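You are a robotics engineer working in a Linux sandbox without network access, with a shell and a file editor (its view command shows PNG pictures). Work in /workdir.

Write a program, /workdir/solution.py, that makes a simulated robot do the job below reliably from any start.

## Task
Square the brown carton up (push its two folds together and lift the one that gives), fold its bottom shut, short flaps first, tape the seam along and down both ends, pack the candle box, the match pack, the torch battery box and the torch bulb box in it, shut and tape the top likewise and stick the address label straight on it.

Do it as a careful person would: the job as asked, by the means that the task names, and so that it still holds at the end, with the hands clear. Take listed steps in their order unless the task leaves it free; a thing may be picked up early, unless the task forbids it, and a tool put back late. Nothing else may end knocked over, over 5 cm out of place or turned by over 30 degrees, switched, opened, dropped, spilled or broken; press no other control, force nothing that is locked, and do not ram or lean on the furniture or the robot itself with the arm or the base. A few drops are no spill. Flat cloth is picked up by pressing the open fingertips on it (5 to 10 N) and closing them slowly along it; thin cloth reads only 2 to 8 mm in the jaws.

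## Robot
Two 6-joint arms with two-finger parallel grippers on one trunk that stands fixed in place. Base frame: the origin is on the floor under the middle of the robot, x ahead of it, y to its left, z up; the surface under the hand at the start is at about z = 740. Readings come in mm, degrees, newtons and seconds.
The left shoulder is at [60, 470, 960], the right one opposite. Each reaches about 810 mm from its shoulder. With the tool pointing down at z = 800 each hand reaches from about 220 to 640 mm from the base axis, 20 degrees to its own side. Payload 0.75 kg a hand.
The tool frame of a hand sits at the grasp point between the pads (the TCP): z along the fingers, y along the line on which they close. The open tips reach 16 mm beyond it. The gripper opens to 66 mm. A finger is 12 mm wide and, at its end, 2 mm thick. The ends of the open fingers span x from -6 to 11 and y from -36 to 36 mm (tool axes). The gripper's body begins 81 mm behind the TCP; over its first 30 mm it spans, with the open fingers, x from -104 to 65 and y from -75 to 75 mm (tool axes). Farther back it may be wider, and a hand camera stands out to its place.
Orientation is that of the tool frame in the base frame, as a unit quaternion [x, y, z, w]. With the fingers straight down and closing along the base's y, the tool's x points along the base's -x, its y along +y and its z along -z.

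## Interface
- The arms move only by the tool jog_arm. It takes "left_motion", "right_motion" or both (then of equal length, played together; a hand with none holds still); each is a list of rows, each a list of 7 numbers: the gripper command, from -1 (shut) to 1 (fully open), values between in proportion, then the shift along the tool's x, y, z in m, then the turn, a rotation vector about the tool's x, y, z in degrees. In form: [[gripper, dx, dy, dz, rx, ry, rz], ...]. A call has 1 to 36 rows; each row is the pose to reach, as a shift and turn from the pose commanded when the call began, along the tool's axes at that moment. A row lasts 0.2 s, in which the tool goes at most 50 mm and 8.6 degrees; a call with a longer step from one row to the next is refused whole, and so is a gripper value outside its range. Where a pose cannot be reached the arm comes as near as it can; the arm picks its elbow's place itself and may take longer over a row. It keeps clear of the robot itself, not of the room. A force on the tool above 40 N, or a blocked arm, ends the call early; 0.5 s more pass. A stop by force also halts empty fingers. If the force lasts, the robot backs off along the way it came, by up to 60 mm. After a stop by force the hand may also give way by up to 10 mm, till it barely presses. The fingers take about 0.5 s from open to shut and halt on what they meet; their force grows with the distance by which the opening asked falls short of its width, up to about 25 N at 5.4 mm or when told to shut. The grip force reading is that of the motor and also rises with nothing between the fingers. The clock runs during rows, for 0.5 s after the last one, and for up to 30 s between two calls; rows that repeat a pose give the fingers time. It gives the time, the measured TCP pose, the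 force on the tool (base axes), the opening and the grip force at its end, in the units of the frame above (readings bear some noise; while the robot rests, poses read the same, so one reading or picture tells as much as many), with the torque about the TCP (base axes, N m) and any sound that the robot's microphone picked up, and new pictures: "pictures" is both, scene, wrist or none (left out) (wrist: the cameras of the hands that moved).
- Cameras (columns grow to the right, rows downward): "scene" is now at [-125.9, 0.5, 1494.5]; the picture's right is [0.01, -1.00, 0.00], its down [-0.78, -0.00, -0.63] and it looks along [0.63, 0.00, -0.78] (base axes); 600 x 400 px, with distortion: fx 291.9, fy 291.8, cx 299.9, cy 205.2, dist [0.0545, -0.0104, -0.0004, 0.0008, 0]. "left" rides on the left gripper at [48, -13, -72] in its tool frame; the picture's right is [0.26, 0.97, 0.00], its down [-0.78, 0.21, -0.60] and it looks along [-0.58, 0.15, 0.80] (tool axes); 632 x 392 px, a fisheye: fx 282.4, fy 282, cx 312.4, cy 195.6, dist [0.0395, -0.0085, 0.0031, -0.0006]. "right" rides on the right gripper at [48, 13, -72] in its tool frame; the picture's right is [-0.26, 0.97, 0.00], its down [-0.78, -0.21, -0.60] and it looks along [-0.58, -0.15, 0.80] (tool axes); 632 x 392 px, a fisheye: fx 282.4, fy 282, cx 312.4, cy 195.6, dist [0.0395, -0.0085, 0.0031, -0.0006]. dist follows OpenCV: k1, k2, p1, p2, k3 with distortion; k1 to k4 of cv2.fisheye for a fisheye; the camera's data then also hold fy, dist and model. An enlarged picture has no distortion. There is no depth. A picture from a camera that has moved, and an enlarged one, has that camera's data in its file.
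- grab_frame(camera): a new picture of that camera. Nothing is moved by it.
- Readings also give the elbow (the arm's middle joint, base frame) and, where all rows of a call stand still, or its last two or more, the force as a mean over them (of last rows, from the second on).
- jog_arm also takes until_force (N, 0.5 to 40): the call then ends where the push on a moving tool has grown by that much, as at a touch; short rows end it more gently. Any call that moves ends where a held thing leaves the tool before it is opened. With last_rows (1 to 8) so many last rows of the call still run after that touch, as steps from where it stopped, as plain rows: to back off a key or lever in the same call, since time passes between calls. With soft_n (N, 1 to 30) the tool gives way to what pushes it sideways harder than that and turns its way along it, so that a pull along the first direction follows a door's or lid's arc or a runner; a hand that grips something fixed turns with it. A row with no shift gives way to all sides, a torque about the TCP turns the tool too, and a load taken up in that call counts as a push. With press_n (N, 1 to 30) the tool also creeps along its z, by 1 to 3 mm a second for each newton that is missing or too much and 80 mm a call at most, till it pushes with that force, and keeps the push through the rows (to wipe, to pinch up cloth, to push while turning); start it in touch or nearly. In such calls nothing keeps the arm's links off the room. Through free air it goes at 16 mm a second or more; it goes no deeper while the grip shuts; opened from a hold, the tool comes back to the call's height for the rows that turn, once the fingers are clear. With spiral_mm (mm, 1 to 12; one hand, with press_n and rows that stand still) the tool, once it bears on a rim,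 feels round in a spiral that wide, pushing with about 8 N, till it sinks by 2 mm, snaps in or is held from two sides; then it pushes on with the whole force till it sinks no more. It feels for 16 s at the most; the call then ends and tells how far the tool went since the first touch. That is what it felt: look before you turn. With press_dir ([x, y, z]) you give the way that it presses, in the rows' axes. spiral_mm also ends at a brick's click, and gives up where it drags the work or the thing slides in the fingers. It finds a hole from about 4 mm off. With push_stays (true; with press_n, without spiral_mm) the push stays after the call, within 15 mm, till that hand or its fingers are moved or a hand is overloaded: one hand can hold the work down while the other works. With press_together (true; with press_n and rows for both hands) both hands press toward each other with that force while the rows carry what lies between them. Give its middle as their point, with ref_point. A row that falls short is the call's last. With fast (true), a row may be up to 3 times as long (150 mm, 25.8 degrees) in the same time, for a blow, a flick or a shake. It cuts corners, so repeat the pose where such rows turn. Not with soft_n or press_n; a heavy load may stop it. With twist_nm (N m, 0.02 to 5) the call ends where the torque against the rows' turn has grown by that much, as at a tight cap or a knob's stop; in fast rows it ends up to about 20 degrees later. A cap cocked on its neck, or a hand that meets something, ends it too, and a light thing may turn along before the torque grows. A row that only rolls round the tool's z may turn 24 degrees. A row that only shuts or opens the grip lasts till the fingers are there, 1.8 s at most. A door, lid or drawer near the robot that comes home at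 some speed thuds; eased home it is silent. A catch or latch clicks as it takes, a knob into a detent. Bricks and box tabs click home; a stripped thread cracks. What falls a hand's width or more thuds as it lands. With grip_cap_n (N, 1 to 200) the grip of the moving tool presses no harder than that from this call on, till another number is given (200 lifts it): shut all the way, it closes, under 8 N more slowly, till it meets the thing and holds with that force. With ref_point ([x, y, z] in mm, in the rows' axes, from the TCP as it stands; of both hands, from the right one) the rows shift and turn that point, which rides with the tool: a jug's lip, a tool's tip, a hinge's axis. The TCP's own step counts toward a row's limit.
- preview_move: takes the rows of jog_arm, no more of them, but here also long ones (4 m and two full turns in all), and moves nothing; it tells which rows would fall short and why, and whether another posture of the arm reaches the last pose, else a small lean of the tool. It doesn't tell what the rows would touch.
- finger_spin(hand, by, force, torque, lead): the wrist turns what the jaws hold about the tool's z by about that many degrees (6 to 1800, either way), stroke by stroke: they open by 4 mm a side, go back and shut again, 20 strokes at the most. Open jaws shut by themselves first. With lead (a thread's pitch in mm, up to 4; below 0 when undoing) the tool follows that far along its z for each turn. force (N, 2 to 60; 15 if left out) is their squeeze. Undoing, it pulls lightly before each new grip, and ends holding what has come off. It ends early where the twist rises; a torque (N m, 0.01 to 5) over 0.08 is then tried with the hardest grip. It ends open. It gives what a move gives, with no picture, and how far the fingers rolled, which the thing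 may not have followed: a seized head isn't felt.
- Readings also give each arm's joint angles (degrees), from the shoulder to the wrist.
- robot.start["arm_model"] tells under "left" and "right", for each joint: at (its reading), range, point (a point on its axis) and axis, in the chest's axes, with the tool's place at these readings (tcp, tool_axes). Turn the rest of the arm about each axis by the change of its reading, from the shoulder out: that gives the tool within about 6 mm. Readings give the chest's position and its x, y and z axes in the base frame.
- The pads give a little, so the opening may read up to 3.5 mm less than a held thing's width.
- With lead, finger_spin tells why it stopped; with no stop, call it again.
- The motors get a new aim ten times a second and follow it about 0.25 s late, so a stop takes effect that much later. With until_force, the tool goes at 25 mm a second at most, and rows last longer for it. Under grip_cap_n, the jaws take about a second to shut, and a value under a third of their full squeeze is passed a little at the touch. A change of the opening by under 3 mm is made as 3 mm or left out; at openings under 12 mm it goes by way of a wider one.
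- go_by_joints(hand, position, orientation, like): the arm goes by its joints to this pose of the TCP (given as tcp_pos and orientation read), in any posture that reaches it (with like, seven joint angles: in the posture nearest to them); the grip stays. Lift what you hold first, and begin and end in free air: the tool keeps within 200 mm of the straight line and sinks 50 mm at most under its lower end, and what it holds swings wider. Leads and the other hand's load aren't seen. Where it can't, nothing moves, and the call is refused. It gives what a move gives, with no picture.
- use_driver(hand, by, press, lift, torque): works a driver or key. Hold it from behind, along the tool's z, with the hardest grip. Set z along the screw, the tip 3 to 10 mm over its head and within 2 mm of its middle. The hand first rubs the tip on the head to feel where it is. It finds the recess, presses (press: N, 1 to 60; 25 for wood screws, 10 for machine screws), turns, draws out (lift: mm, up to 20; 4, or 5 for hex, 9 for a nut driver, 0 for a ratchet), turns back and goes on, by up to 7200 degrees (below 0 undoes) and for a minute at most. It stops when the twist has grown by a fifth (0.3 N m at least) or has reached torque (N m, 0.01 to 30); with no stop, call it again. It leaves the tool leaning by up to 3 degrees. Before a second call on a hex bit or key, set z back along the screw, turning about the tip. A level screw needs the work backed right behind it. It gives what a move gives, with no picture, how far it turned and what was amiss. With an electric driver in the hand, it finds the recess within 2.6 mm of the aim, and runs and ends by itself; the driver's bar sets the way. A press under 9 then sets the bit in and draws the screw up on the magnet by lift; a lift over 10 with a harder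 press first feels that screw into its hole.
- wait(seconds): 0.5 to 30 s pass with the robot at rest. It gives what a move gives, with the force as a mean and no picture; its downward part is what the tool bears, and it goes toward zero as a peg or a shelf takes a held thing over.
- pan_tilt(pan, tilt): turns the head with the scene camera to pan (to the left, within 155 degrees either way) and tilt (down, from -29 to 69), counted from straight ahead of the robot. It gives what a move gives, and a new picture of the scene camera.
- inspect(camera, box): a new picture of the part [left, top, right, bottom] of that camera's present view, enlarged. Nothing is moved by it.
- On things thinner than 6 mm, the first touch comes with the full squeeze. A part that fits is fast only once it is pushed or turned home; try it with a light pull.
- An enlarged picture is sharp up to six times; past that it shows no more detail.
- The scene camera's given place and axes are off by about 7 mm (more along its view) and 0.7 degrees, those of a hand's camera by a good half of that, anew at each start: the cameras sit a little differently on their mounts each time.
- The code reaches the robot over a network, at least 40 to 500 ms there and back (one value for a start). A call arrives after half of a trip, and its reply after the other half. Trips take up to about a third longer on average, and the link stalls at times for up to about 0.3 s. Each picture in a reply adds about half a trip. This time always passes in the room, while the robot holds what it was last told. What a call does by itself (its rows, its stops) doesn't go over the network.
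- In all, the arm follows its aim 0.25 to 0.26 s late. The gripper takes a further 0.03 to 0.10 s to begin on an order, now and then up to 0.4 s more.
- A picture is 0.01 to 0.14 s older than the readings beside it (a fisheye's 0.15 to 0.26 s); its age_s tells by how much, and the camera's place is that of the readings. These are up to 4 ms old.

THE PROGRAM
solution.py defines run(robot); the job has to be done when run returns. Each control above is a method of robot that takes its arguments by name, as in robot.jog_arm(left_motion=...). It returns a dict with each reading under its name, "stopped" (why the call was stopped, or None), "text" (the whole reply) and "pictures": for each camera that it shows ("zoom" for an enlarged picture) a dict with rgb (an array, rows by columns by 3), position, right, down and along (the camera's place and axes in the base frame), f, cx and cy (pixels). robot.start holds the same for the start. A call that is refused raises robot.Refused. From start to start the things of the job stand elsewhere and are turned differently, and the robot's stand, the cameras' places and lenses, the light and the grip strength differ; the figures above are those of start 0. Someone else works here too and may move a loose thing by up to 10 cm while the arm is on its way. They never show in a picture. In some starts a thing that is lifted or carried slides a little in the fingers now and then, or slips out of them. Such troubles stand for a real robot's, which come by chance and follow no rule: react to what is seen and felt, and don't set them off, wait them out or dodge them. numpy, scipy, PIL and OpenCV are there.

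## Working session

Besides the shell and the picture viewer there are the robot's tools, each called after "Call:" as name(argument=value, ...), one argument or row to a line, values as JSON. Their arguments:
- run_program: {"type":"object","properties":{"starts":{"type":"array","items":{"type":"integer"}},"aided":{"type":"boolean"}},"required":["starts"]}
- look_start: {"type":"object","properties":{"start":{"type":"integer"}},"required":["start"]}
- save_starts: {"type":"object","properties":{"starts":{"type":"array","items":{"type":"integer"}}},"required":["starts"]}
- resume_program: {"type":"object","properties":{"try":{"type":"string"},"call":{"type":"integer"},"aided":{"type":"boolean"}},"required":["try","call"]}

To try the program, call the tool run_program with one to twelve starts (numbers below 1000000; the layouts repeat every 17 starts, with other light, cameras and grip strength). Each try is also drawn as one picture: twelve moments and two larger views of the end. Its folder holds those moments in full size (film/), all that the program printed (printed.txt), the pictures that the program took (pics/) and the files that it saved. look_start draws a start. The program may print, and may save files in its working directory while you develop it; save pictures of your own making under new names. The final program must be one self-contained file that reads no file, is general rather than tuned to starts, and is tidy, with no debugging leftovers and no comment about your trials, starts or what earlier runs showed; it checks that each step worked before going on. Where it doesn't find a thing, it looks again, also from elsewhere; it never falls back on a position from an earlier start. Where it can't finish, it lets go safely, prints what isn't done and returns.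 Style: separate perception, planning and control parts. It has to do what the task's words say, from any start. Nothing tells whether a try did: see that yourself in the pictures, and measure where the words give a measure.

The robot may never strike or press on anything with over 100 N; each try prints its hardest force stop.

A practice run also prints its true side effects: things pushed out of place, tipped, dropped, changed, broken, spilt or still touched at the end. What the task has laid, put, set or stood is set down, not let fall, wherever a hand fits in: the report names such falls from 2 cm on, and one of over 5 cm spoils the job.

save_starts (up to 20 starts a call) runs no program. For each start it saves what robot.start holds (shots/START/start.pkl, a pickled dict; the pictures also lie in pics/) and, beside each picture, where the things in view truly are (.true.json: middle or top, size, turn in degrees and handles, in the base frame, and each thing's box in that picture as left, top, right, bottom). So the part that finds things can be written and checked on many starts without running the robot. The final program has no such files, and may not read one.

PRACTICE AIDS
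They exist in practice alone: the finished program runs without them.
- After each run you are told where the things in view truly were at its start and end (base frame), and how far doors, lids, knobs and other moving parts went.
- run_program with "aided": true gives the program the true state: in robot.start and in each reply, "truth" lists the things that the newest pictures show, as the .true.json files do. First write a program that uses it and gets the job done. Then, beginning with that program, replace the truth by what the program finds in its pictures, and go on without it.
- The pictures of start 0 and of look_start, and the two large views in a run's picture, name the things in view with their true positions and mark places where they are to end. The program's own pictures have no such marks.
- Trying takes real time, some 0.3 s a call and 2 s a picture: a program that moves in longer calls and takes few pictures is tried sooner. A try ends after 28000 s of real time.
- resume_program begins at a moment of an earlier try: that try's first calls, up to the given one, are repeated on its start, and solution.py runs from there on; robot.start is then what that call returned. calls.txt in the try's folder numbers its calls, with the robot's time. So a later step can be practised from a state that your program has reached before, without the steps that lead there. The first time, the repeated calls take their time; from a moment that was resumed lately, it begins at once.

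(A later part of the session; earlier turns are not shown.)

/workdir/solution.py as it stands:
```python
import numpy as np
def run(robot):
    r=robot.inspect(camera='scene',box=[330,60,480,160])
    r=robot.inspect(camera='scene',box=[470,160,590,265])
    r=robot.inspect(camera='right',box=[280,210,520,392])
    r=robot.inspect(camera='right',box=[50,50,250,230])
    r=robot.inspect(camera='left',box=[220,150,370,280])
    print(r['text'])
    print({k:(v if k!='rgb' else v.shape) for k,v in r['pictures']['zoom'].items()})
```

View /workdir/runs/002_start0/pics/001_zoom.png

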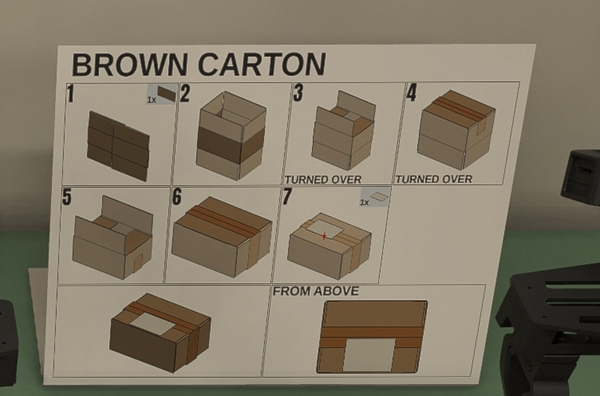

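View /workdir/runs/002_start0/pics/002_zoom.png

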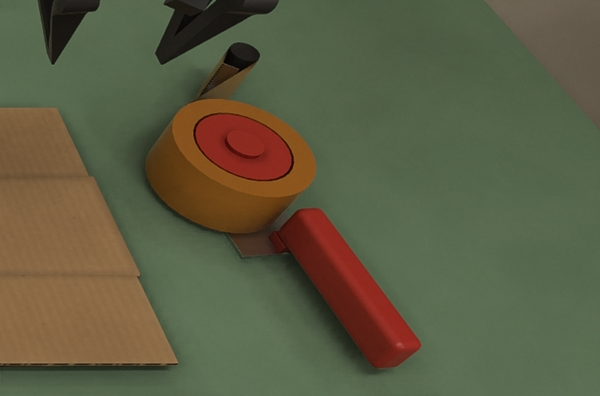

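View /workdir/runs/002_start0/pics/005_zoom.png

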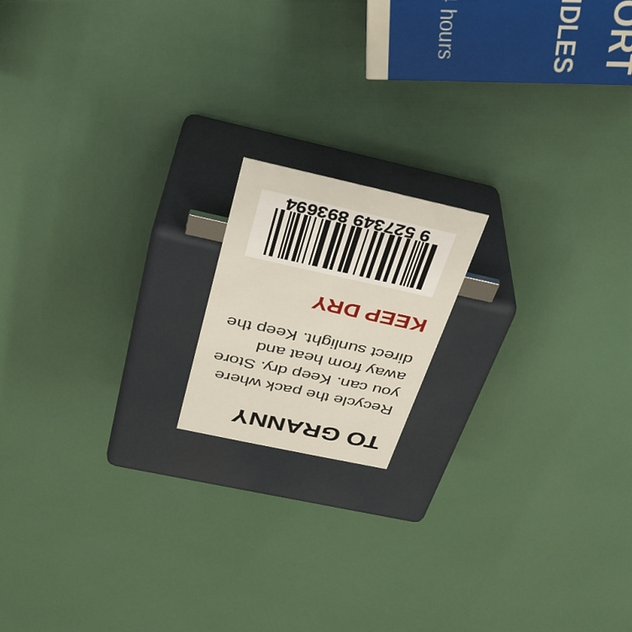

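View /workdir/runs/002_start0/film.png

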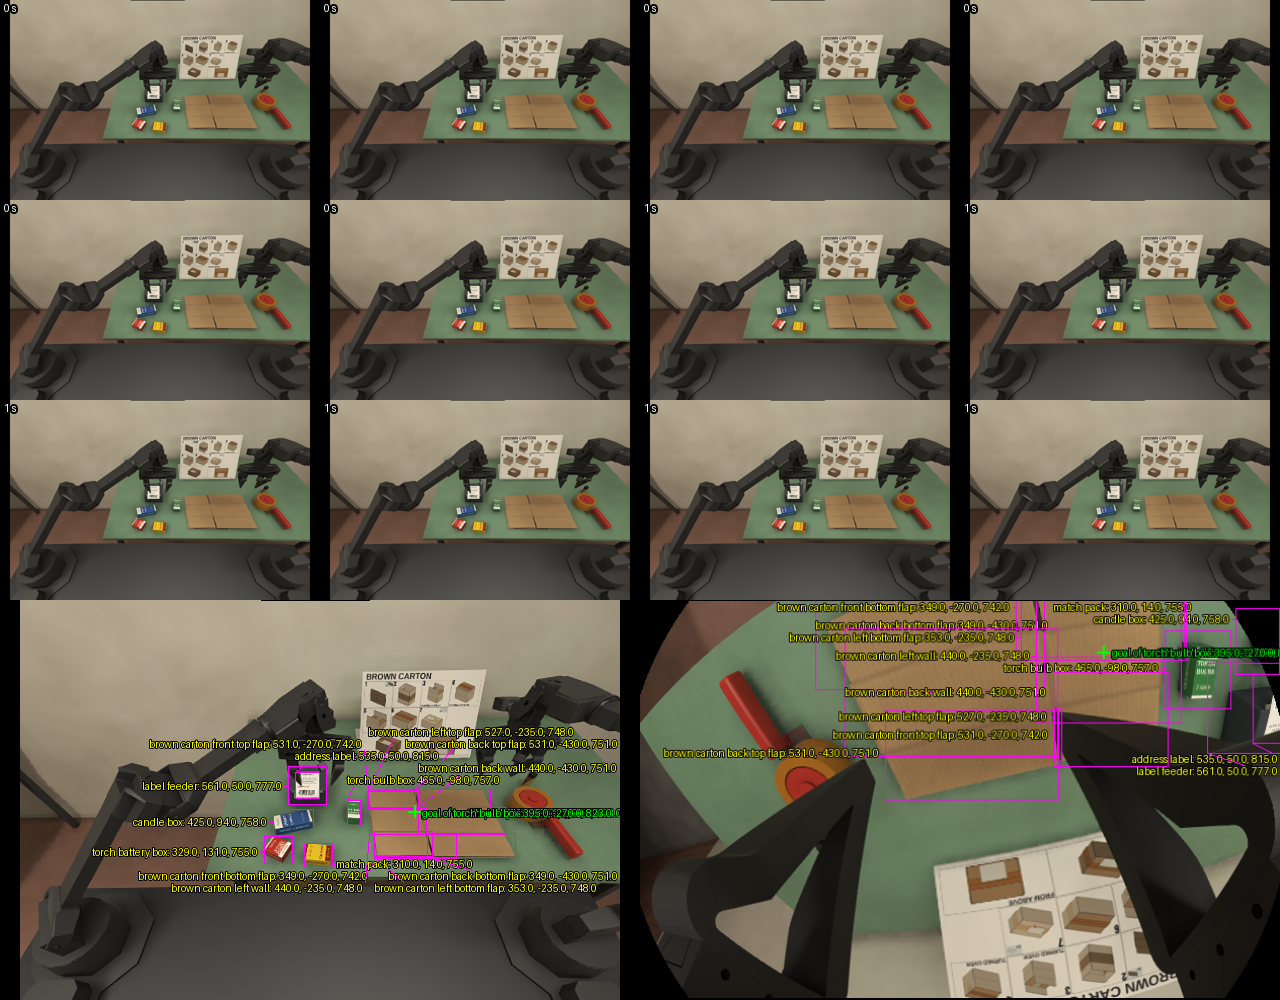

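```bash
cd /workdir
cat > kin.py <<'E'
import numpy as np, pickle
from scipy.spatial.transform import Rotation as Rot
def fk(model, q, chest=(0,0,960)):
    R=np.eye(3); t=np.zeros(3); pts=[]
    for a,p,ax,qi in zip(model['at'],model['point'],model['axis'],q):
        ax=np.array(ax,float); p=np.array(p,float)
        pts.append(R@p+t+chest)
        if np.linalg.norm(ax)<.5: continue
        Ri=Rot.from_rotvec(ax/np.linalg.norm(ax)*np.radians(qi-a)).as_matrix()
        t=R@(p-Ri@p)+t; R=R@Ri
    return R@np.array(model['tcp'])+t+chest, R@np.array(model['tool_axes']).T, pts
if __name__=='__main__':
    np.set_printoptions(precision=3,suppress=True)
    for s in (0,1,5):
        d=pickle.load(open(f'shots/{s}/start.pkl','rb'))
        for h in ('left','right'):
            m=d['arm_model'][h]
            p,R,pts=fk(m,[0]*7); print(h,p,R.ravel(),np.array(pts).ravel())
            if s==0:
              for j in (0,1,3,4,5,6):
                q=[0]*7;q[j]=10
                p2,R2,_=fk(m,q); print('   ',j,Rot.from_matrix(R2@R.T).as_rotvec(degrees=True))
E
python3 kin.py
```

```text
left [ 119.386  469.975 1759.734] [ 1.     0.001 -0.001 -0.001  1.     0.     0.001 -0.     1.   ] [  60.     470.     912.      60.     470.     960.      60.     470.
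  960.     119.465  469.977 1259.989  119.545  469.984 1460.023  119.468
  469.972 1560.006  119.438  470.029 1664.721]
    0 [ -0.   0. -10.]
    1 [ 0.001 10.    -0.   ]
    3 [ 0.001 10.    -0.   ]
    4 [  0.001  -0.    -10.   ]
    5 [ 0.001 10.    -0.   ]
    6 [  0.002  -0.001 -10.   ]
right [ 119.454 -470.039 1759.691] [ 1.    -0.001 -0.001  0.001  1.    -0.     0.001 -0.     1.   ] [  60.    -470.     911.9     60.    -470.     960.      60.    -470.
  960.     119.542 -470.029 1260.01   119.501 -469.981 1459.987  119.531
 -470.006 1559.975  119.474 -469.96  1664.783]
    0 [ 0.  0. 10.]
    1 [ 0. 10.  0.]
    3 [ 0. 10.  0.]
    4 [-0.  0. 10.]
    5 [ 0. 10. -0.]
    6 [-0.001 -0.    10.   ]
left [ 119.512  470.006 1759.642] [ 1.     0.001 -0.001 -0.001  1.    -0.     0.001 -0.     1.   ] [  60.     470.     912.      60.     470.     960.      60.     470.
  960.     119.552  470.02  1259.967  119.538  470.036 1459.926  119.566
  470.015 1559.96   119.624  469.991 1664.705]
right [ 119.42  -469.991 1759.746] [ 1.    -0.001 -0.001  0.001  1.    -0.     0.001  0.     1.   ] [  60.    -470.     911.9     60.    -470.     960.      60.    -470.
  960.     119.515 -470.024 1259.997  119.444 -470.047 1459.993  119.456
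 -469.95  1560.019  119.498 -470.01  1664.835]
left [ 119.4    469.979 1759.782] [ 1.     0.001 -0.001 -0.001  1.    -0.     0.001 -0.     1.   ] [  60.     470.     911.9     60.     470.     960.      60.     470.
  960.     119.504  470.012 1259.975  119.485  469.964 1460.009  119.478
  469.984 1560.05   119.479  469.944 1664.767]
right [ 119.394 -469.981 1759.766] [ 1.    -0.001 -0.001  0.001  1.     0.     0.001  0.     1.   ] [  60.    -470.     912.      60.    -470.     960.      60.    -470.
  960.     119.494 -470.02  1259.974  119.451 -469.952 1460.031  119.482
 -469.962 1560.044  119.527 -469.98  1664.757]
```

```bash
cd /workdir; mkdir -p ex; cat > ex/lib.py <<'E'
import numpy as np, pickle, json
from scipy.spatial.transform import Rotation as Rot, Slerp
np.set_printoptions(precision=1,suppress=True,linewidth=200)
A=lambda *a: np.array(a,float)
def unit(v):
    v=np.array(v,float); return v/np.linalg.norm(v)
def rot(ax,deg): return Rot.from_rotvec(unit(ax)*np.radians(deg)).as_matrix()
def Rz(d): return rot([0,0,1],d)
def Ry(d): return rot([0,1,0],d)
def Rx(d): return rot([1,0,0],d)
DOWN=np.diag([-1.,1,-1])
def frame(z,y):
    z=unit(z); y=np.array(y,float); y=unit(y-z*(y@z)); return np.column_stack([np.cross(y,z),y,z])
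def ang(R): return np.degrees(np.linalg.norm(Rot.from_matrix(R).as_rotvec()))
def rv(R): return Rot.from_matrix(R).as_rotvec(degrees=True)
class Bot:
    def __init__(s,robot):
        s.r=robot; s.last=robot.start; s.cmd={}; s.g={}; s.n=0
        for h in ('left','right'):
            s.cmd[h]=s.pose(h); w=s.last[h+'_width']; s.g[h]=1. if w>63 else -1.
    def pose(s,h):
        return np.array(s.last[h+'_tcp_pos'],float),Rot.from_quat(s.last[h+'_orientation']).as_matrix()
    def upd(s,r):
        s.n+=1
        if 'left_tcp_pos' in r or 'right_tcp_pos' in r: s.last={**s.last,**r}
        return r
    def rep(s,tag,hs=('left','right')):
        r=s.last; o='#%d %s t=%.1f'%(s.n,tag,r['time'])
        for h in hs:
            p,R=s.pose(h); c,C=s.cmd[h]
            o+='\n   %s p%s dp%s dR%s F%s T%s w%.1f gf%.0f q%s'%(h[0],p,p-c,rv(R@C.T),np.array(r[h+'_force']),r[h+'_wrist_torque'],r[h+'_width'],r[h+'_finger_force'],np.round(r[h+'_joint angles']).astype(int)[[0,1,3,4,5,6]])
        if r.get('stopped'): o+='\n   STOPPED '+str(r['stopped'])
        if r.get('sound'): o+='\n   SOUND '+str(r['sound'])
        print(o)
    def sync(s,h): s.cmd[h]=s.pose(h)
    def goj(s,h,p,R,like=None):
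        kw={'like':like} if like is not None else {}
        r=s.upd(s.r.go_by_joints(hand=h,position=[float(x) for x in p],orientation=[float(x) for x in Rot.from_matrix(R).as_quat()],**kw))
        s.cmd[h]=(np.array(p,float),R); return r
    def path(s,paths,v=30,w=7,hold=0,**kw):
        """paths: hand -> list of (p,R,g) (None keeps); all hands the same count"""
        hs=list(paths); rows={h:[] for h in hs}; cur={h:(*s.cmd[h],s.g[h]) for h in hs}
        for k in range(len(paths[hs[0]])):
            nx={}; n=1
            for h in hs:
                wp=tuple(paths[h][k])+(None,)*3
                nx[h]=tuple(c if x is None else x for c,x in zip(cur[h],wp))
                n=max(n,int(np.ceil(np.linalg.norm(nx[h][0]-cur[h][0])/v-1e-6)),int(np.ceil(ang(cur[h][1].T@nx[h][1])/w-1e-6)))
            for h in hs:
                d=rv(cur[h][1].T@nx[h][1])
                for i in range(1,n+1):
                    rows[h].append((cur[h][0]+(np.array(nx[h][0])-cur[h][0])*i/n,cur[h][1]@Rot.from_rotvec(d*i/n,degrees=True).as_matrix(),nx[h][2]))
                cur[h]=(np.array(nx[h][0],float),nx[h][1],nx[h][2])
        for h in hs: rows[h]+=[rows[h][-1]]*hold
        N=len(rows[hs[0]]); pics=kw.pop('pictures','none')
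        for a in range(0,N,36):
            arg={}
            for h in hs:
                p0,R0=s.cmd[h]
                arg[h+'_motion']=[[float(g)]+[float(x) for x in R0.T@(p-p0)/1000]+[float(x) for x in rv(R0.T@R)] for p,R,g in rows[h][a:a+36]]
            r=s.upd(s.r.jog_arm(**arg,pictures=pics if a+36>=N else 'none',**kw))
            for h in hs:
                p,R,g=rows[h][a:a+36][-1]; s.cmd[h]=(p,R); s.g[h]=g
            if r['stopped']:
                for h in hs: s.sync(h)
                break
        return r
    def go(s,h,p=None,R=None,g=None,**kw): return s.path({h:[(p,R,g)]},**kw)
    def by(s,h,d,R=None,g=None,**kw): return s.path({h:[(s.cmd[h][0]+np.array(d,float),R,g)]},**kw)
    def grip(s,h,g,**kw): return s.path({h:[(None,None,g)]},**kw)
    def grab(s,c): return s.upd(s.r.grab_frame(camera=c))
    def zoom(s,c,box): return s.upd(s.r.inspect(camera=c,box=[int(x) for x in box]))
    def zoom_at(s,p,half=60,pic=None):
        c=pic or s.scene; d=np.array(p,float)-c['position']
        u=c['cx']+c['f']*(d@c['right'])/(d@c['along']); v=c['cy']+c['f']*(d@c['down'])/(d@c['along'])
        u=min(max(u,half*1.5),600-half*1.5); v=min(max(v,half),400-half)
        return s.zoom('scene',[u-half*1.5,v-half,u+half*1.5,v+half])
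    def head(s,pan,tilt):
        r=s.upd(s.r.pan_tilt(pan=pan,tilt=tilt)); s.scene=r['pictures']['scene']; return r
def truth(r,short=True):
    T={t['name']:t for t in (r.get('truth') or [])} if not isinstance(r.get('truth'),dict) else {t['name']:t for t in r['truth']['things']}
    o=[]
    for n,t in T.items():
        if 'moves' in t: o.append('%s=%d'%(n.replace('brown carton ',''),t['now']))
        elif not short or 'carton' in n or 'gun' in n: o.append('%s %s yaw%s tilt%s'%(n,t.get('centre',t.get('top')),t.get('yaw'),t.get('tilt')))
    print('   TRUTH','; '.join(o)); return T
E
cat > mk.sh <<'E'
#!/bin/bash
cat ex/lib.py ex/$1.py > solution.py
E
chmod +x mk.sh
cat > ex/e1.py <<'E'
def run(robot):
    b=Bot(robot)
    b.rep('start')
    r=b.go('left',A(350,300,1050),DOWN,hold=2); b.rep('left away'); print(r['text'])
    print(robot.preview_move(right_motion=[[1,0,0,0.1,0,0,0],[1,-0.6,0,0.1,0,0,0]])['text'])
    r=b.go('right',A(400,-660,900),DOWN,hold=2,pictures='both'); b.rep('over gun')
    print([t for t in r['truth'] if 'gun' in t['name']] if isinstance(r['truth'],list) else r['truth'])
    b.zoom('right',[120,0,512,392])
    # look straight down with the camera
    r=b.go('right',A(480,-660,900),Ry(35)@DOWN,hold=2,pictures='wrist'); b.rep('over gun2')
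    b.zoom('right',[120,0,512,392])
    r=b.go('right',A(480,-560,860),Rz(-80)@Ry(-20)@DOWN,hold=2,pictures='wrist'); b.rep('side')
    b.zoom('right',[120,0,512,392])
    r=b.go('right',A(480,-660,960),DOWN)
    r=b.go('right',A(480,-780,860),Rz(80)@Ry(-20)@DOWN,hold=2,pictures='wrist'); b.rep('side2')
    b.zoom('right',[120,0,512,392])
    r=b.go('right',A(350,-400,1100),DOWN)
    r=b.head(-45,42); print(r['text'])
    b.zoom_at([454,-663,769],34)
    r=b.head(-20,40)
    b.zoom_at([760,-300,873],40)
    print(r['truth'])
E
./mk.sh e1
```

```text
(no output)
```

Call:
run_program(
  starts=[0],
  aided=true,
)

```text
start 0: the program ran to its end; ended at 29 s after 16 calls; force stops 0; side effects: none; picture: runs/003_start0/film.png
truly, at the start (base frame, mm): brown carton middle [440.0, -270.0, 742.0], turned -90.0 degrees; candle box middle [425.0, 94.0, 758.0], turned 14.0 degrees; brown carton inside top [395.0, -270.0, 823.0], turned -90.0 degrees; match pack middle [310.0, 14.0, 755.0], turned 174.0 degrees; torch battery box middle [329.0, 131.0, 755.0], turned 153.0 degrees; torch bulb box middle [465.0, -98.0, 757.0], turned 85.0 degrees; address label middle [535.0, 50.0, 815.0], turned -90.0 degrees; brown carton back bottom flap middle [349.0, -430.0, 751.0], turned to 0.0 degrees (shut 90.0, open 0.0); brown carton back wall middle [440.0, -430.0, 751.0], turned to 178.0 degrees (shut 90.0, open 0.0); brown carton back top flap middle [531.0, -430.0, 751.0], turned to 0.0 degrees (shut 90.0, open 0.0); brown carton front bottom flap middle [349.0, -270.0, 742.0], turned to 0.0 degrees (shut 90.0, open 0.0); brown carton left bottom flap middle [353.0, -235.0, 748.0], turned to 0.0 degrees (shut 90.0, open 0.0); brown carton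 left wall middle [440.0, -235.0, 748.0], turned to 2.0 degrees (shut 90.0, open 0.0); label feeder middle [561.0, 50.0, 777.0], turned -90.0 degrees; brown carton front top flap middle [531.0, -270.0, 742.0], turned to 0.0 degrees (shut 90.0, open 0.0); brown carton left top flap middle [527.0, -235.0, 748.0], turned to 0.0 degrees (shut 90.0, open 0.0)
truly, at the end (base frame, mm): brown carton middle [440.0, -270.0, 742.0], turned -90.0 degrees; candle box middle [425.0, 94.0, 758.0], turned 14.0 degrees; brown carton inside top [395.0, -270.0, 823.0], turned -90.0 degrees; match pack middle [310.0, 14.0, 755.0], turned 174.0 degrees; torch battery box middle [329.0, 131.0, 755.0], turned 153.0 degrees; torch bulb box middle [465.0, -98.0, 757.0], turned 85.0 degrees; address label middle [535.0, 50.0, 815.0], turned -90.0 degrees; brown carton back bottom flap middle [349.0, -430.0, 751.0], turned to 0.0 degrees (shut 90.0, open 0.0); brown carton back wall middle [440.0, -430.0, 751.0], turned to 178.0 degrees (shut 90.0, open 0.0); brown carton front bottom flap middle [349.0, -270.0, 742.0], turned to 0.0 degrees (shut 90.0, open 0.0); brown carton left bottom flap middle [353.0, -235.0, 748.0], turned to 0.0 degrees (shut 90.0, open 0.0); brown carton back top flap middle [531.0, -430.0, 751.0], turned to 0.0 degrees (shut 90.0, open 0.0); brown carton left wall middle [440.0, -235.0, 748.0], turned to 2.0 degrees (shut 90.0, open 0.0); brown carton front top flap middle [531.0, -270.0, 742.0], turned to 0.0 degrees (shut 90.0, open 0.0); brown carton left top flap middle [527.0, -235.0, 748.0], turned to 0.0 degrees (shut 90.0, open 0.0); label feeder middle [561.0, 50.0, 777.0], turned -90.0 degrees
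truly, parts that move: brown carton back bottom flap turns from 90 (shut) to 0 (open) degrees: 0 at the start, 0 to 0 on the way, 0 at the end; brown carton back wall turns from 90 (shut) to 0 (open) degrees: 178 at the start, 178 to 178 on the way, 178 at the end; brown carton back top flap turns from 90 (shut) to 0 (open) degrees: 0 at the start, 0 to 0 on the way, 0 at the end; brown carton front bottom flap turns from 90 (shut) to 0 (open) degrees: 0 at the start, 0 to 0 on the way, 0 at the end; brown carton left bottom flap turns from 90 (shut) to 0 (open) degrees: 0 at the start, 0 to 0 on the way, 0 at the end; brown carton left wall turns from 90 (shut) to 0 (open) degrees: 2 at the start, 2 to 2 on the way, 2 at the end; brown carton front top flap turns from 90 (shut) to 0 (open) degrees: 0 at the start, 0 to 0 on the way, 0 at the end; brown carton left top flap turns from 90 (shut) to 0 (open) degrees: 0 at the start, 0 to 0 on the way, 0 at the end
823.0], 'size': [218.0, 148.0], 'yaw': -90.0}, {'name': 'match pack', 'centre': [310.0, 14.0, 755.0], 'size': [52.0, 74.0, 30.0], 'yaw': 174.0, 'tilt': 0, 'foot_top_z': [740.0, 770.0]}, {'name': 'torch battery box', 'centre': [329.0, 131.0, 755.0], 'size': [54.0, 60.0, 31.0], 'yaw': 153.0, 'tilt': 0, 'foot_top_z': [740.0, 771.0]}, {'name': 'torch bulb box', 'centre': [465.0, -98.0, 757.0], 'size': [40.0, 70.0, 34.0], 'yaw': 85.0, 'tilt': 0, 'foot_top_z': [740.0, 774.0]}, {'name': 'address label', 'centre': [535.0, 50.0, 815.0], 'size': [76.0, 114.0, 0.0], 'yaw': -90.0, 'tilt': 0, 'foot_top_z': [814.0, 816.0]}, {'name': 'brown carton back bottom flap', 'centre': [349.0, -430.0, 751.0], 'handles': [[316.0, -467.0, 751.0]], 'moves': 'turns', 'axis': [0.0, -1.0, 0.0], 'pivot': [389.0, -430.0, 751.0], 'now': 0.0, 'shut_open':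 [90.0, 0.0]}, {'name': 'brown carton back wall', 'centre': [440.0, -430.0, 751.0], 'moves': 'turns', 'axis': [-1.0, 0.0, 0.0], 'pivot': [440.0, -545.0, 749.0], 'now': 178.0, 'shut_open': [90.0, 0.0]}, {'name': 'brown carton front bottom flap', 'centre': [349.0, -270.0, 742.0], 'handles': [[316.0, -233.0, 742.0]], 'moves': 'turns', 'axis': [0.0, 1.0, 0.0], 'pivot': [389.0, -270.0, 742.0], 'now': 0.0, 'shut_open': [90.0, 0.0]}, {'name': 'brown carton left bottom flap', 'centre': [353.0, -235.0, 748.0], 'handles': [[320.0, -261.0, 749.0]], 'moves': 'turns', 'axis': [0.0, -1.0, 0.03], 'pivot': [393.0, -235.0, 748.0], 'now': 0.0, 'shut_open': [90.0, 0.0]}, {'name': 'brown carton back top flap', 'centre': [531.0, -430.0, 751.0], 'handles': [[564.0, -430.0, 751.0]], 'moves': 'turns', 'axis': [0.0, 1.0, 0.0], 'pivot': [491.0, -430.0, 751.0], 'now': 0.0, 'shut_open': [90.0, 0.0]}, {'name': 'brown carton left wall', 'centre': [440.0, -235.0, 748.0], 'moves': 'turns', 'axis': [-1.0, 0.0, 0.0], 'pivot': [440.0, -315.0, 749.0], 'now': 2.0, 'shut_open': [90.0, 0.0]}, {'name': 'brown carton front top flap', 'centre': [531.0, -270.0, 742.0], 'handles': [[564.0, -270.0, 742.0]], 'moves': 'turns', 'axis': [0.0, -1.0, 0.0], 'pivot': [491.0, -270.0, 742.0], 'now': 0.0, 'shut_open': [90.0, 0.0]}, {'name': 'brown carton left top flap', 'centre': [527.0, -235.0, 748.0], 'handles': [[560.0, -235.0, 748.0]], 'moves': 'turns', 'axis': [0.0, 1.0, -0.03], 'pivot': [487.0, -235.0, 748.0], 'now': 0.0, 'shut_open': [90.0, 0.0]}, {'name': 'label feeder', 'centre': [561.0, 50.0, 777.0], 'size': [120.0, 118.0, 75.0], 'yaw': -90.0, 'tilt': 0, 'foot_top_z': [740.0, 815.0]}]
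```

```bash
cd /workdir; cat runs/003_start0/printed.txt | cut -c1-1500; ls runs/003_start0/pics/*.png
```

```text
#0 start t=0.0
   l p[ 351.6   17.8 1021.1] dp[0. 0. 0.] dR[0. 0. 0.] F[-0.6  1.2 -1.4] T[-0.05, -0.05, 0.0] w66.0 gf0 q[ 57  46  26   0 109  57]
   r p[ 388.1 -408.3 1012.1] dp[0. 0. 0.] dR[0. 0. 0.] F[ 0.   0.  -0.3] T[-0.04, 0.03, -0.03] w66.0 gf0 q[ 11  -4 103   0  81  11]
#1 left away t=3.0
   l p[ 349.2  298.7 1048.4] dp[-0.8 -1.3 -1.6] dR[-0.5  0.5  0. ] F[ 7.4 -6.1  2.2] T[0.05, -0.07, 0.04] w66.0 gf0 q[30 -4 97  1 87 30]
   r p[ 388.2 -408.5 1012.1] dp[ 0.1 -0.2  0. ] dR[-0.1 -0.   0. ] F[-1.2 -0.3  0.7] T[0.01, 0.11, 0.03] w66.0 gf0 q[ 11  -4 103   0  81  11]
time: 3.0
left_tcp_pos: [349.2, 298.7, 1048.4]
left_orientation: [0.0, 1.0, -0.004, -0.004]
left_force: [7.4, -6.1, 2.2]
left_mean force: [7.22, -4.54, 1.87]
left_wrist_torque: [0.05, -0.07, 0.04]
left_width: 66.0
left_finger_force: 0.1
left_joint angles: [30.3, -4.3, 0.0, 97.2, 0.7, 87.2, 30.2]
left_elbow: [91.9, 451.0, 1264.1]
right_tcp_pos: [388.2, -408.5, 1012.1]
right_orientation: [0.0, 1.0, -0.003, -0.006]
right_force: [-1.2, -0.3, 0.7]
right_mean force: [-0.3, -0.31, 0.19]
right_wrist_torque: [0.01, 0.11, 0.03]
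right_width: 66.0
right_finger_force: 0.1
right_joint angles: [10.7, -3.5, 0.0, 103.4, -0.1, 80.9, 10.7]
right_elbow: [100.0, -462.0, 1263.0]
left joints allow a turn about the tool's z of: [200.0, -140.0]
chest position: [0.0, -0.1, 959.9]
chest axes: [[1.0, 0.0, 0.0], [0.0, 1.0, 0.0], [0.0, 0.0, 1.0]]
head pan, tilt: [0.4, 51.0]
right hand would fall short: row 2 (row 2: the arm is stretched; short by 348.0 mm and 0.0 degrees; no clear posture reaches the last pose from here)
#2 over gun t=6.3
   l p[ 349.2  298.7 1048.4] dp[-0.8 -1.3 -1.6] dR[-0.5  0.5  0. ] F[ 7.9 -5.5  2.4] T[0.05, -0.04, 0.03] w66.0 gf0 q[30 -4 97  1 87 30]
   r p[ 398.1 -657.1  900.2] dp[-1.9  2.9  0.2] dR[0.5 0.2 0. ] F[-6.3  3.2  0.2] T[0.09, 0.25, 0.0] w66.0 gf0 q[-29  12 105   0  63 -29]
[{'name': 'red tape gun', 'centre': [454.0, -663.0, 769.0], 'size': [307.0, 125.0, 58.0], 'yaw': 5.0, 'tilt': 0, 'foot_top_z': [740.0, 798.0], 'handles': [[362.0, -688.0, 769.0]]}]
#4 over gun2 t=8.8
   l p[ 349.2  298.8 1048.4] dp[-0.8 -1.2 -1.6] dR[-0.5  0.5  0. ] F[ 7.6 -5.   1.6] T[0.07, -0.05, -0.01] w66.0 gf0 q[30 -4 97  1 87 30]
   r p[ 481.8 -658.3  899.7] dp[ 1.8  1.7 -0.3] dR[ 0.5 -0.2 -0.2] F[-16.4   5.2  -0.8] T[0.01, -0.33, 0.04] w66.0 gf0 q[-20  51  46 -12 116 -22]
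#6 side t=13.1
   l p[ 349.2  298.8 1048.4] dp[-0.8 -1.2 -1.6] dR[-0.5  0.5  0. ] F[ 7.8 -4.4  1.3] T[0.1, -0.1, 0.02] w66.0 gf0 q[30 -4 97  1 87 30]
   r p[ 480.1 -558.3  854.5] dp[ 0.1  1.7 -5.5] dR[ 0.5  0.9 -0.1] F[10.1 -0.1 -3.2] T[0.02, 0.22, -0.12] w66.0 gf0 q[ -3  22 103 -24  54  91]
#9 side2 t=20.1
   l p[ 349.2  298.8 1048.4] dp[-0.8 -1.2 -1.6] dR[-0.5  0.5  0. ] F[ 7.9 -4.   2.1] T[0.08, -0.06, -0.01] w66.0 gf0 q[30 -4 97  1 87 30]
   r p[ 481.7 -776.7  857.9] dp[ 1.7  3.3 -2.1] dR[ 0.8 -0.  -0. ] F[-11.3   9.7  -0.5] T[-0.2, -0.2, -0.09] w66.0 gf0 q[ -43   48   55   17   88 -125]
time: 26.2
left_tcp_pos: [349.2, 298.8, 1048.4]
left_orientation: [0.0, 1.0, -0.004, -0.004]
left_force: [7.7, -4.8, 2.0]
left_wrist_torque: [0.05, -0.05, -0.01]
left_width: 66.0
left_finger_force: 0.2
left_joint angles: [30.3, -4.3, 0.0, 97.2, 0.7, 87.2, 30.2]
left_elbow: [91.9, 451.0, 1264.1]
right_tcp_pos: [349.5, -400.4, 1096.2]
right_orientation: [0.001, 1.0, 0.0, -0.004]
right_force: [0.5, 0.6, -3.3]
right_wrist_torque: [0.1, -0.11, 0.03]
right_width: 66.0
right_finger_force: 0.1
right_joint angles: [13.5, -11.0, 0.0, 95.3, 0.2, 96.3, 13.5]
right_elbow: [60.9, -470.1, 1266.0]
chest position: [0.0, -0.1, 959.9]
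chest axes: [[1.0, 0.0, 0.0], [0.0, 1.0, 0.0], [0.0, 0.0, 1.0]]
head pan, tilt: [-45.0, 42.0]
[{'name': 'brown carton', 'centre': [440.0, -270.0, 742.0], 'size': [230.0, 101.0, 4.0], 'yaw': -90.0, 'tilt': 0, 'foot_top_z': [740.0, 743.0]}, {'name': 'candle box', 'centre': [425.0, 94.0, 758.0], 'size': [50.0, 115.0, 36.0], 'yaw': 14.0, 'tilt': 0, 'foot_top_z': [740.0, 776.0]}, {'name': 'brown carton inside', 'top': [395.0, -270.0, 823.0], 'size': [218.0, 148.0], 'yaw': -90.0}, {'name': 'match pack', 'centre': [310.0, 14.0, 755.0], 'size': [52.0, 74.0, 30.0], 'yaw': 174.0, 'tilt': 0, 'foot_top_z': [740.0, 770.0]}, {'name': 'torch battery box', 'centre': [329.0, 131.0, 755.0], 'size': [54.0, 60.0, 31.0], 'yaw': 153.0, 'tilt': 0, 'foot_top_z': [740.0, 771.0]}, {'name': 'torch bulb box', 'centre': [465.0, -98.0, 757.0], 'size': [40.0, 70.0, 34.0], 'yaw': 85.0, 'tilt': 0, 'foot_top_z': [740.0, 774.0]}, {'name': 'address label', 'centre': [535.0, 50.0, 815.0], 'size': [76.0, 114.0, 0.0], 'yaw': -90.0, 'tilt': 0, 'foot_top_z': [814.0, 816.0]}, {'name': 'brown carton back bottom flap', 'centre': [349.0, -430.0, 751.0], 'handles': [[316.0, -467.0, 751.0]], 'moves': 'turns', 'axis': [0.0, -1.0, 0.0], 'pivot': [389.0, -430.0, 751.0], 'now': 0.0, 'shut_open': [90.0, 0.0]}, {'name': 'brown carton back wall', 'centre': [440.0, -430.0, 751.0], 'moves': 'turns', 'axis': [-1.0, 0.0, 0.0], 'pivot': [440.0, -545.0, 749.0], 'now': 178.0, 'shut_open': [90.0, 0.0]}, {'name': 'brown carton front bottom flap', 'centre': [349.0, -270.0, 742.0], 'handles': [[316.0, -233.0, 742.0]], 'moves': 'tur
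runs/003_start0/pics/000_left.png
runs/003_start0/pics/000_right.png
runs/003_start0/pics/000_scene.png
runs/003_start0/pics/003_right.png
runs/003_start0/pics/003_scene.png
runs/003_start0/pics/004_zoom.png
runs/003_start0/pics/005_right.png
runs/003_start0/pics/006_zoom.png
runs/003_start0/pics/007_right.png
runs/003_start0/pics/009_zoom.png
runs/003_start0/pics/011_right.png
runs/003_start0/pics/013_zoom.png
runs/003_start0/pics/015_scene.png
runs/003_start0/pics/016_zoom.png
runs/003_start0/pics/017_scene.png
runs/003_start0/pics/018_zoom.png
```

```bash
cd /workdir; cat > mont.py <<'E'
import sys,glob,os
from PIL import Image, ImageDraw
# usage: mont.py run cols scale ids...   (ids: numbers, or 'all', 'zoom', 'film')
run=sorted(glob.glob('runs/%s*'%sys.argv[1]))[-1] if sys.argv[1]!='last' else sorted(glob.glob('runs/*'),key=lambda s:int(os.path.basename(s).split('_')[0]))[-1]
cols=int(sys.argv[2]); sc=float(sys.argv[3]); fs=[]
for a in sys.argv[4:]:
    if a=='all': fs+=[f for f in sorted(glob.glob(run+'/pics/*.png')) if '/000_' not in f]
    elif a=='film': fs+=sorted(glob.glob(run+'/film/*.png'))
    elif a.isdigit(): fs+=sorted(glob.glob(run+'/pics/%03d_*.png'%int(a)))
    elif a.startswith('own:'): fs+=sorted(glob.glob(run+'/'+a[4:]))
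    else: fs+=[f for f in sorted(glob.glob(run+'/pics/*%s*.png'%a)) if '/000_' not in f]
ims=[Image.open(f).convert('RGB') for f in fs]
ims=[i.resize((int(i.width*sc),int(i.height*sc)),Image.LANCZOS) for i in ims]
w=max(i.width for i in ims); rows=[ims[k:k+cols] for k in range(0,len(ims),cols)]
W=Image.new('RGB',(w*min(cols,len(ims)),sum(max(i.height for i in r) for r in rows))); y=0;k=0
for r in rows:
    for c,i in enumerate(r):
        ImageDraw.Draw(i).text((3,3),os.path.basename(fs[k])[:-4],fill=(255,255,0)); W.paste(i,(c*w,y)); k+=1
    y+=max(i.height for i in r)
W.save('m.png'); print(run,W.size,len(ims))
E
python3 mont.py last 3 1 zoom
```

```text
runs/003_start0 (1896, 1264) 6
```

View /workdir/m.png

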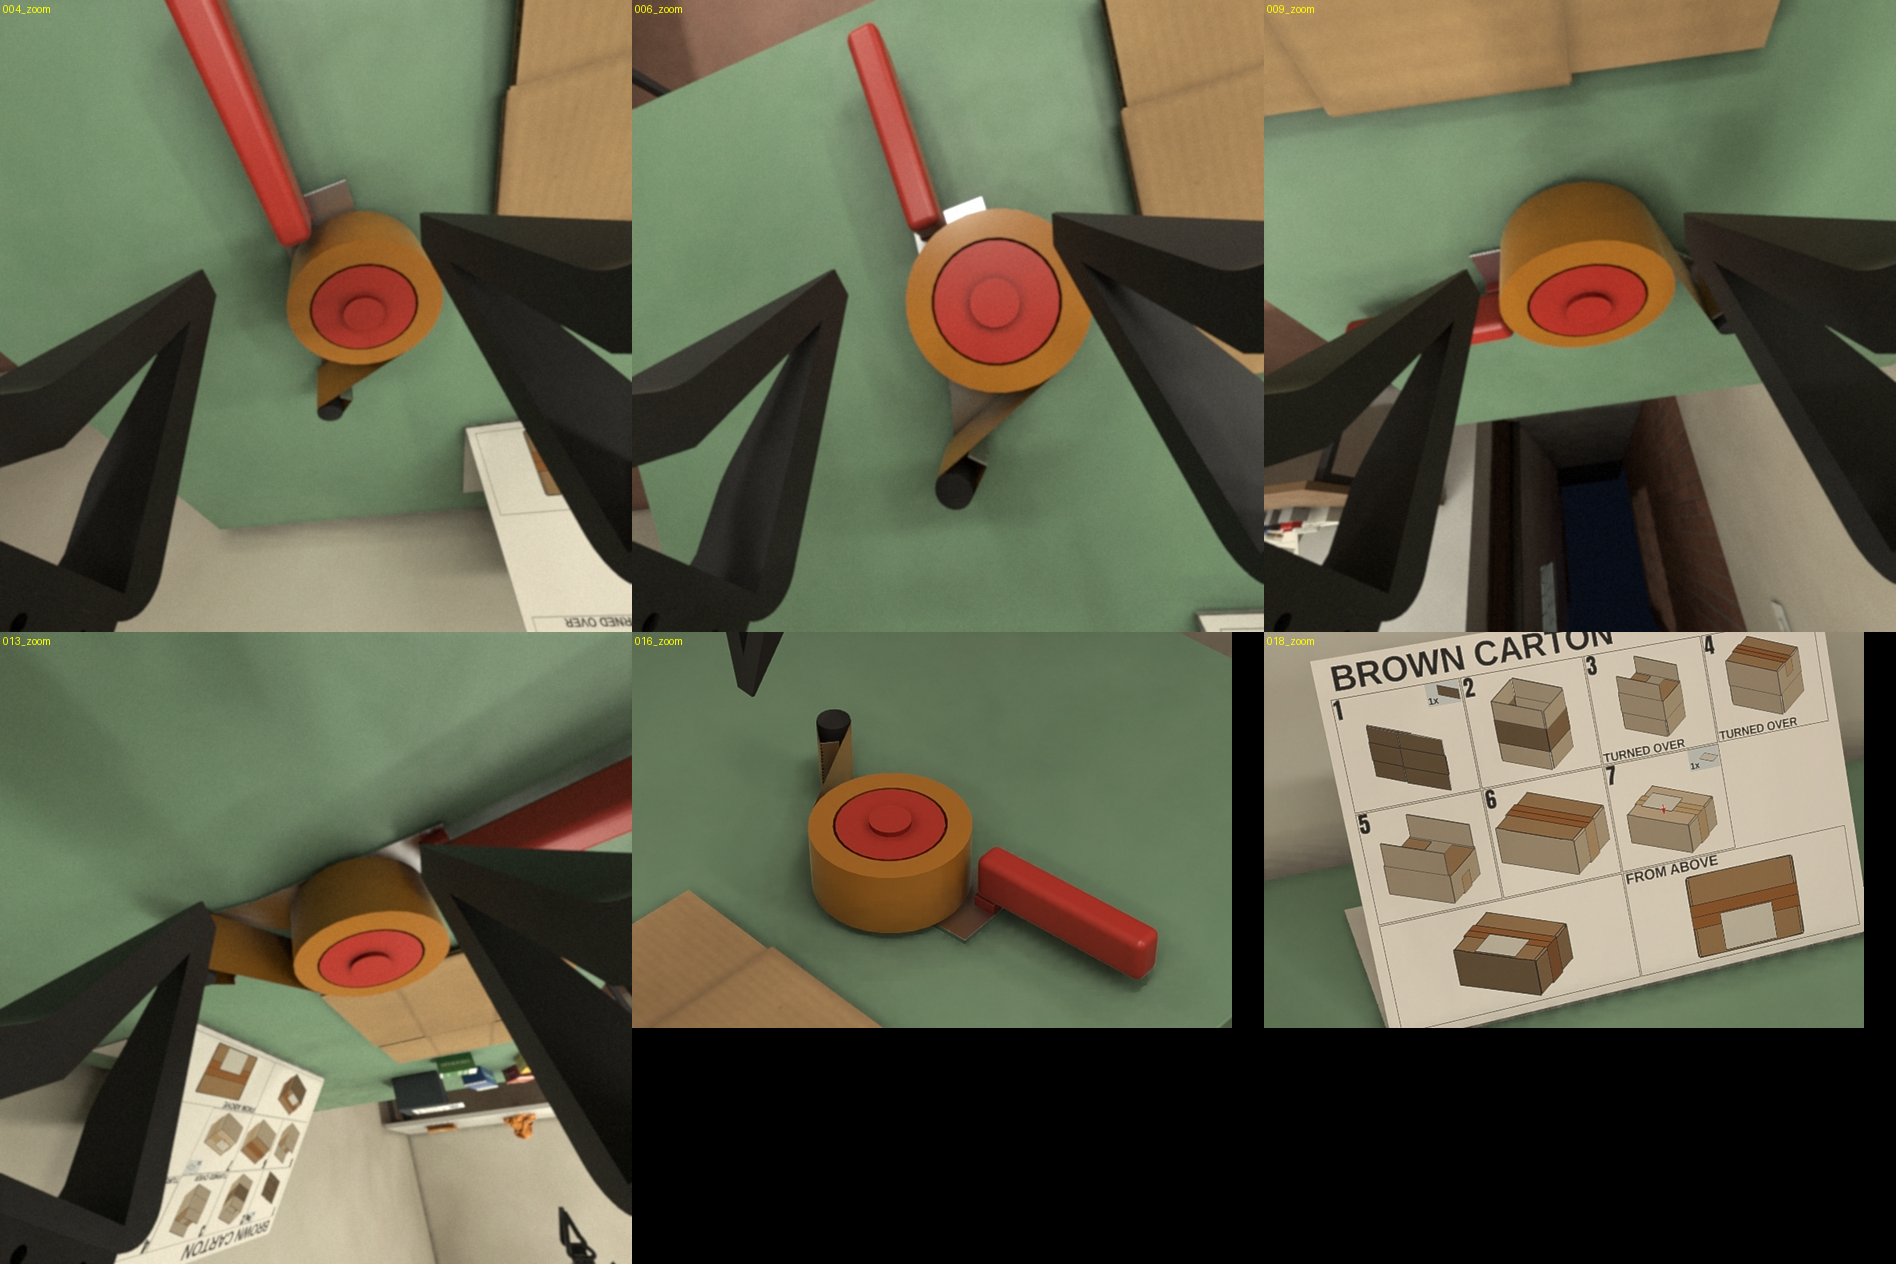

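```bash
cd /workdir; cat >> ex/lib.py <<'E'
CAM={'left':(A(48,-13,-72),A(.26,.97,0),A(-.58,.15,.8)),'right':(A(48,13,-72),A(-.26,.97,0),A(-.58,-.15,.8))}
def cam_pose(h,at,look,right):
    """tool pose that puts the hand camera at `at` looking along `look`"""
    o,r,a=CAM[h]; a=unit(a); r=unit(r-a*(r@a)); M=np.column_stack([r,np.cross(a,r),a])
    a2=unit(look); r2=np.array(right,float); r2=unit(r2-a2*(r2@a2)); R=np.column_stack([r2,np.cross(a2,r2),a2])@M.T
    return np.array(at,float)-R@o,R
E
cat > ex/e1.py <<'E'
def run(robot):
    b=Bot(robot)
    p,R=cam_pose('right',A(592,-668,935),[0,0,-1],[0,1,0]); print(p)
    b.go('right',A(450,-660,950),DOWN)
    r=b.go('right',p,R,hold=2); b.rep('over roller',['right'])
    b.zoom('right',[240,110,400,270])
    p,R=cam_pose('right',A(450,-668,1100),[0,0,-1],[0,1,0]); print(p)
    r=b.go('right',p,R,hold=2); b.rep('over gun',['right'])
    b.zoom('right',[170,50,460,340])
    at=A(560,-540,900); p,R=cam_pose('right',at,A(590,-668,769)-at,[1,0,0]); print(p)
    r=b.go('right',p+A(0,0,80),R); r=b.go('right',p,R,hold=2); b.rep('side',['right'])
    b.zoom('right',[250,130,380,260])
    at=A(570,-800,900); p,R=cam_pose('right',at,A(590,-668,769)-at,[-1,0,0]); print(p)
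    b.go('right',A(450,-660,980),DOWN)
    r=b.go('right',p+A(0,0,80),R); r=b.go('right',p,R,hold=2); b.rep('side',['right'])
    b.zoom('right',[250,130,380,260])
E
./mk.sh e1
```

```text
(no output)
```

Call:
run_program(
  starts=[0],
)

```text
start 0: the program ran to its end; ended at 21 s after 12 calls; force stops 0; side effects: none; picture: runs/004_start0/film.png
truly, at the start (base frame, mm): brown carton middle [440.0, -270.0, 742.0], turned -90.0 degrees; candle box middle [425.0, 94.0, 758.0], turned 14.0 degrees; brown carton inside top [395.0, -270.0, 823.0], turned -90.0 degrees; match pack middle [310.0, 14.0, 755.0], turned 174.0 degrees; torch battery box middle [329.0, 131.0, 755.0], turned 153.0 degrees; torch bulb box middle [465.0, -98.0, 757.0], turned 85.0 degrees; address label middle [535.0, 50.0, 815.0], turned -90.0 degrees; brown carton back bottom flap middle [349.0, -430.0, 751.0], turned to 0.0 degrees (shut 90.0, open 0.0); brown carton back wall middle [440.0, -430.0, 751.0], turned to 178.0 degrees (shut 90.0, open 0.0); brown carton back top flap middle [531.0, -430.0, 751.0], turned to 0.0 degrees (shut 90.0, open 0.0); brown carton front bottom flap middle [349.0, -270.0, 742.0], turned to 0.0 degrees (shut 90.0, open 0.0); brown carton left bottom flap middle [353.0, -235.0, 748.0], turned to 0.0 degrees (shut 90.0, open 0.0); brown carton left wall middle [440.0, -235.0, 748.0], turned to 2.0 degrees (shut 90.0, open 0.0); label feeder middle [561.0, 50.0, 777.0], turned -90.0 degrees; brown carton front top flap middle [531.0, -270.0, 742.0], turned to 0.0 degrees (shut 90.0, open 0.0); brown carton left top flap middle [527.0, -235.0, 748.0], turned to 0.0 degrees (shut 90.0, open 0.0)
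truly, at the end (base frame, mm): brown carton middle [440.0, -270.0, 742.0], turned -90.0 degrees; candle box middle [425.0, 94.0, 758.0], turned 14.0 degrees; brown carton inside top [395.0, -270.0, 823.0], turned -90.0 degrees; match pack middle [310.0, 14.0, 755.0], turned 174.0 degrees; torch battery box middle [329.0, 131.0, 755.0], turned 153.0 degrees; torch bulb box middle [465.0, -98.0, 757.0], turned 85.0 degrees; address label middle [535.0, 50.0, 815.0], turned -90.0 degrees; red tape gun middle [454.0, -663.0, 769.0], turned 5.0 degrees; brown carton right top flap middle [527.0, -465.0, 745.0], turned to -0.0 degrees (shut 90.0, open 0.0); brown carton right wall middle [440.0, -465.0, 745.0], turned to 2.0 degrees (shut 90.0, open 0.0); label feeder middle [561.0, 50.0, 777.0], turned -90.0 degrees; brown carton back top flap middle [531.0, -430.0, 751.0], turned to 0.0 degrees (shut 90.0, open 0.0); brown carton back wall middle [440.0, -430.0, 751.0], turned to 178.0 degrees (shut 90.0, open 0.0); brown carton right bottom flap middle [353.0, -465.0, 745.0], turned to -0.0 degrees (shut 90.0, open 0.0); brown carton left bottom flap middle [353.0, -235.0, 748.0], turned to 0.0 degrees (shut 90.0, open 0.0); brown carton back bottom flap middle [349.0, -430.0, 751.0], turned to 0.0 degrees (shut 90.0, open 0.0)
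truly, parts that move: brown carton back bottom flap turns from 90 (shut) to 0 (open) degrees: 0 at the start, 0 to 0 on the way, 0 at the end; brown carton back wall turns from 90 (shut) to 0 (open) degrees: 178 at the start, 178 to 178 on the way, 178 at the end; brown carton back top flap turns from 90 (shut) to 0 (open) degrees: 0 at the start, 0 to 0 on the way, 0 at the end; brown carton front bottom flap turns from 90 (shut) to 0 (open) degrees: 0 at the start, 0 to 0 on the way, 0 at the end; brown carton left bottom flap turns from 90 (shut) to 0 (open) degrees: 0 at the start, 0 to 0 on the way, 0 at the end; brown carton left wall turns from 90 (shut) to 0 (open) degrees: 2 at the start, 2 to 2 on the way, 2 at the end; brown carton front top flap turns from 90 (shut) to 0 (open) degrees: 0 at the start, 0 to 0 on the way, 0 at the end; brown carton left top flap turns from 90 (shut) to 0 (open) degrees: 0 at the start, 0 to 0 on the way, 0 at the end
[ 588.6 -668.6  847.6]
#2 over roller t=4.1
   r p[ 542.  -665.   882.4] dp[-46.6   3.6  34.8] dR[ -1.1 -13.2  -5.4] F[-6.4  0.7  1.6] T[-0.02, -0.25, 0.0] w66.0 gf0 q[-20  67  15  -7 121 -32]
[ 446.6 -668.6 1012.6]
#4 over gun t=7.2
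   r p[ 368.8 -647.1 1007.1] dp[-77.8  21.5  -5.5] dR[ -0.8 -12.7  -5.3] F[10.  -4.6  0. ] T[-0.09, -0.29, 0.02] w66.0 gf0 q[-25  15  84  -9 104 -35]
[ 573.6 -598.   835.9]
#7 side t=12.7
   r p[ 535.4 -592.6  871.7] dp[-38.2   5.4  35.8] dR[ -1.  -13.3  -5.1] F[-1.   0.3  4. ] T[0.11, 0.23, -0.1] w66.0 gf0 q[-12  21 101  -8  36  68]
[ 579.9 -740.7  836.4]
#11 side t=21.1
   r p[ 526.4 -735.3  874.4] dp[-53.5   5.4  38. ] dR[ -1.2 -13.3  -5.2] F[ 0.  -0.9  3.8] T[0.15, 0.23, 0.06] w66.0 gf0 q[ -36   34   79   19   57 -141]
```

```bash
cd /workdir; python3 mont.py last 2 1.2 zoom
```

```text
runs/004_start0 (1516, 1516) 4
```

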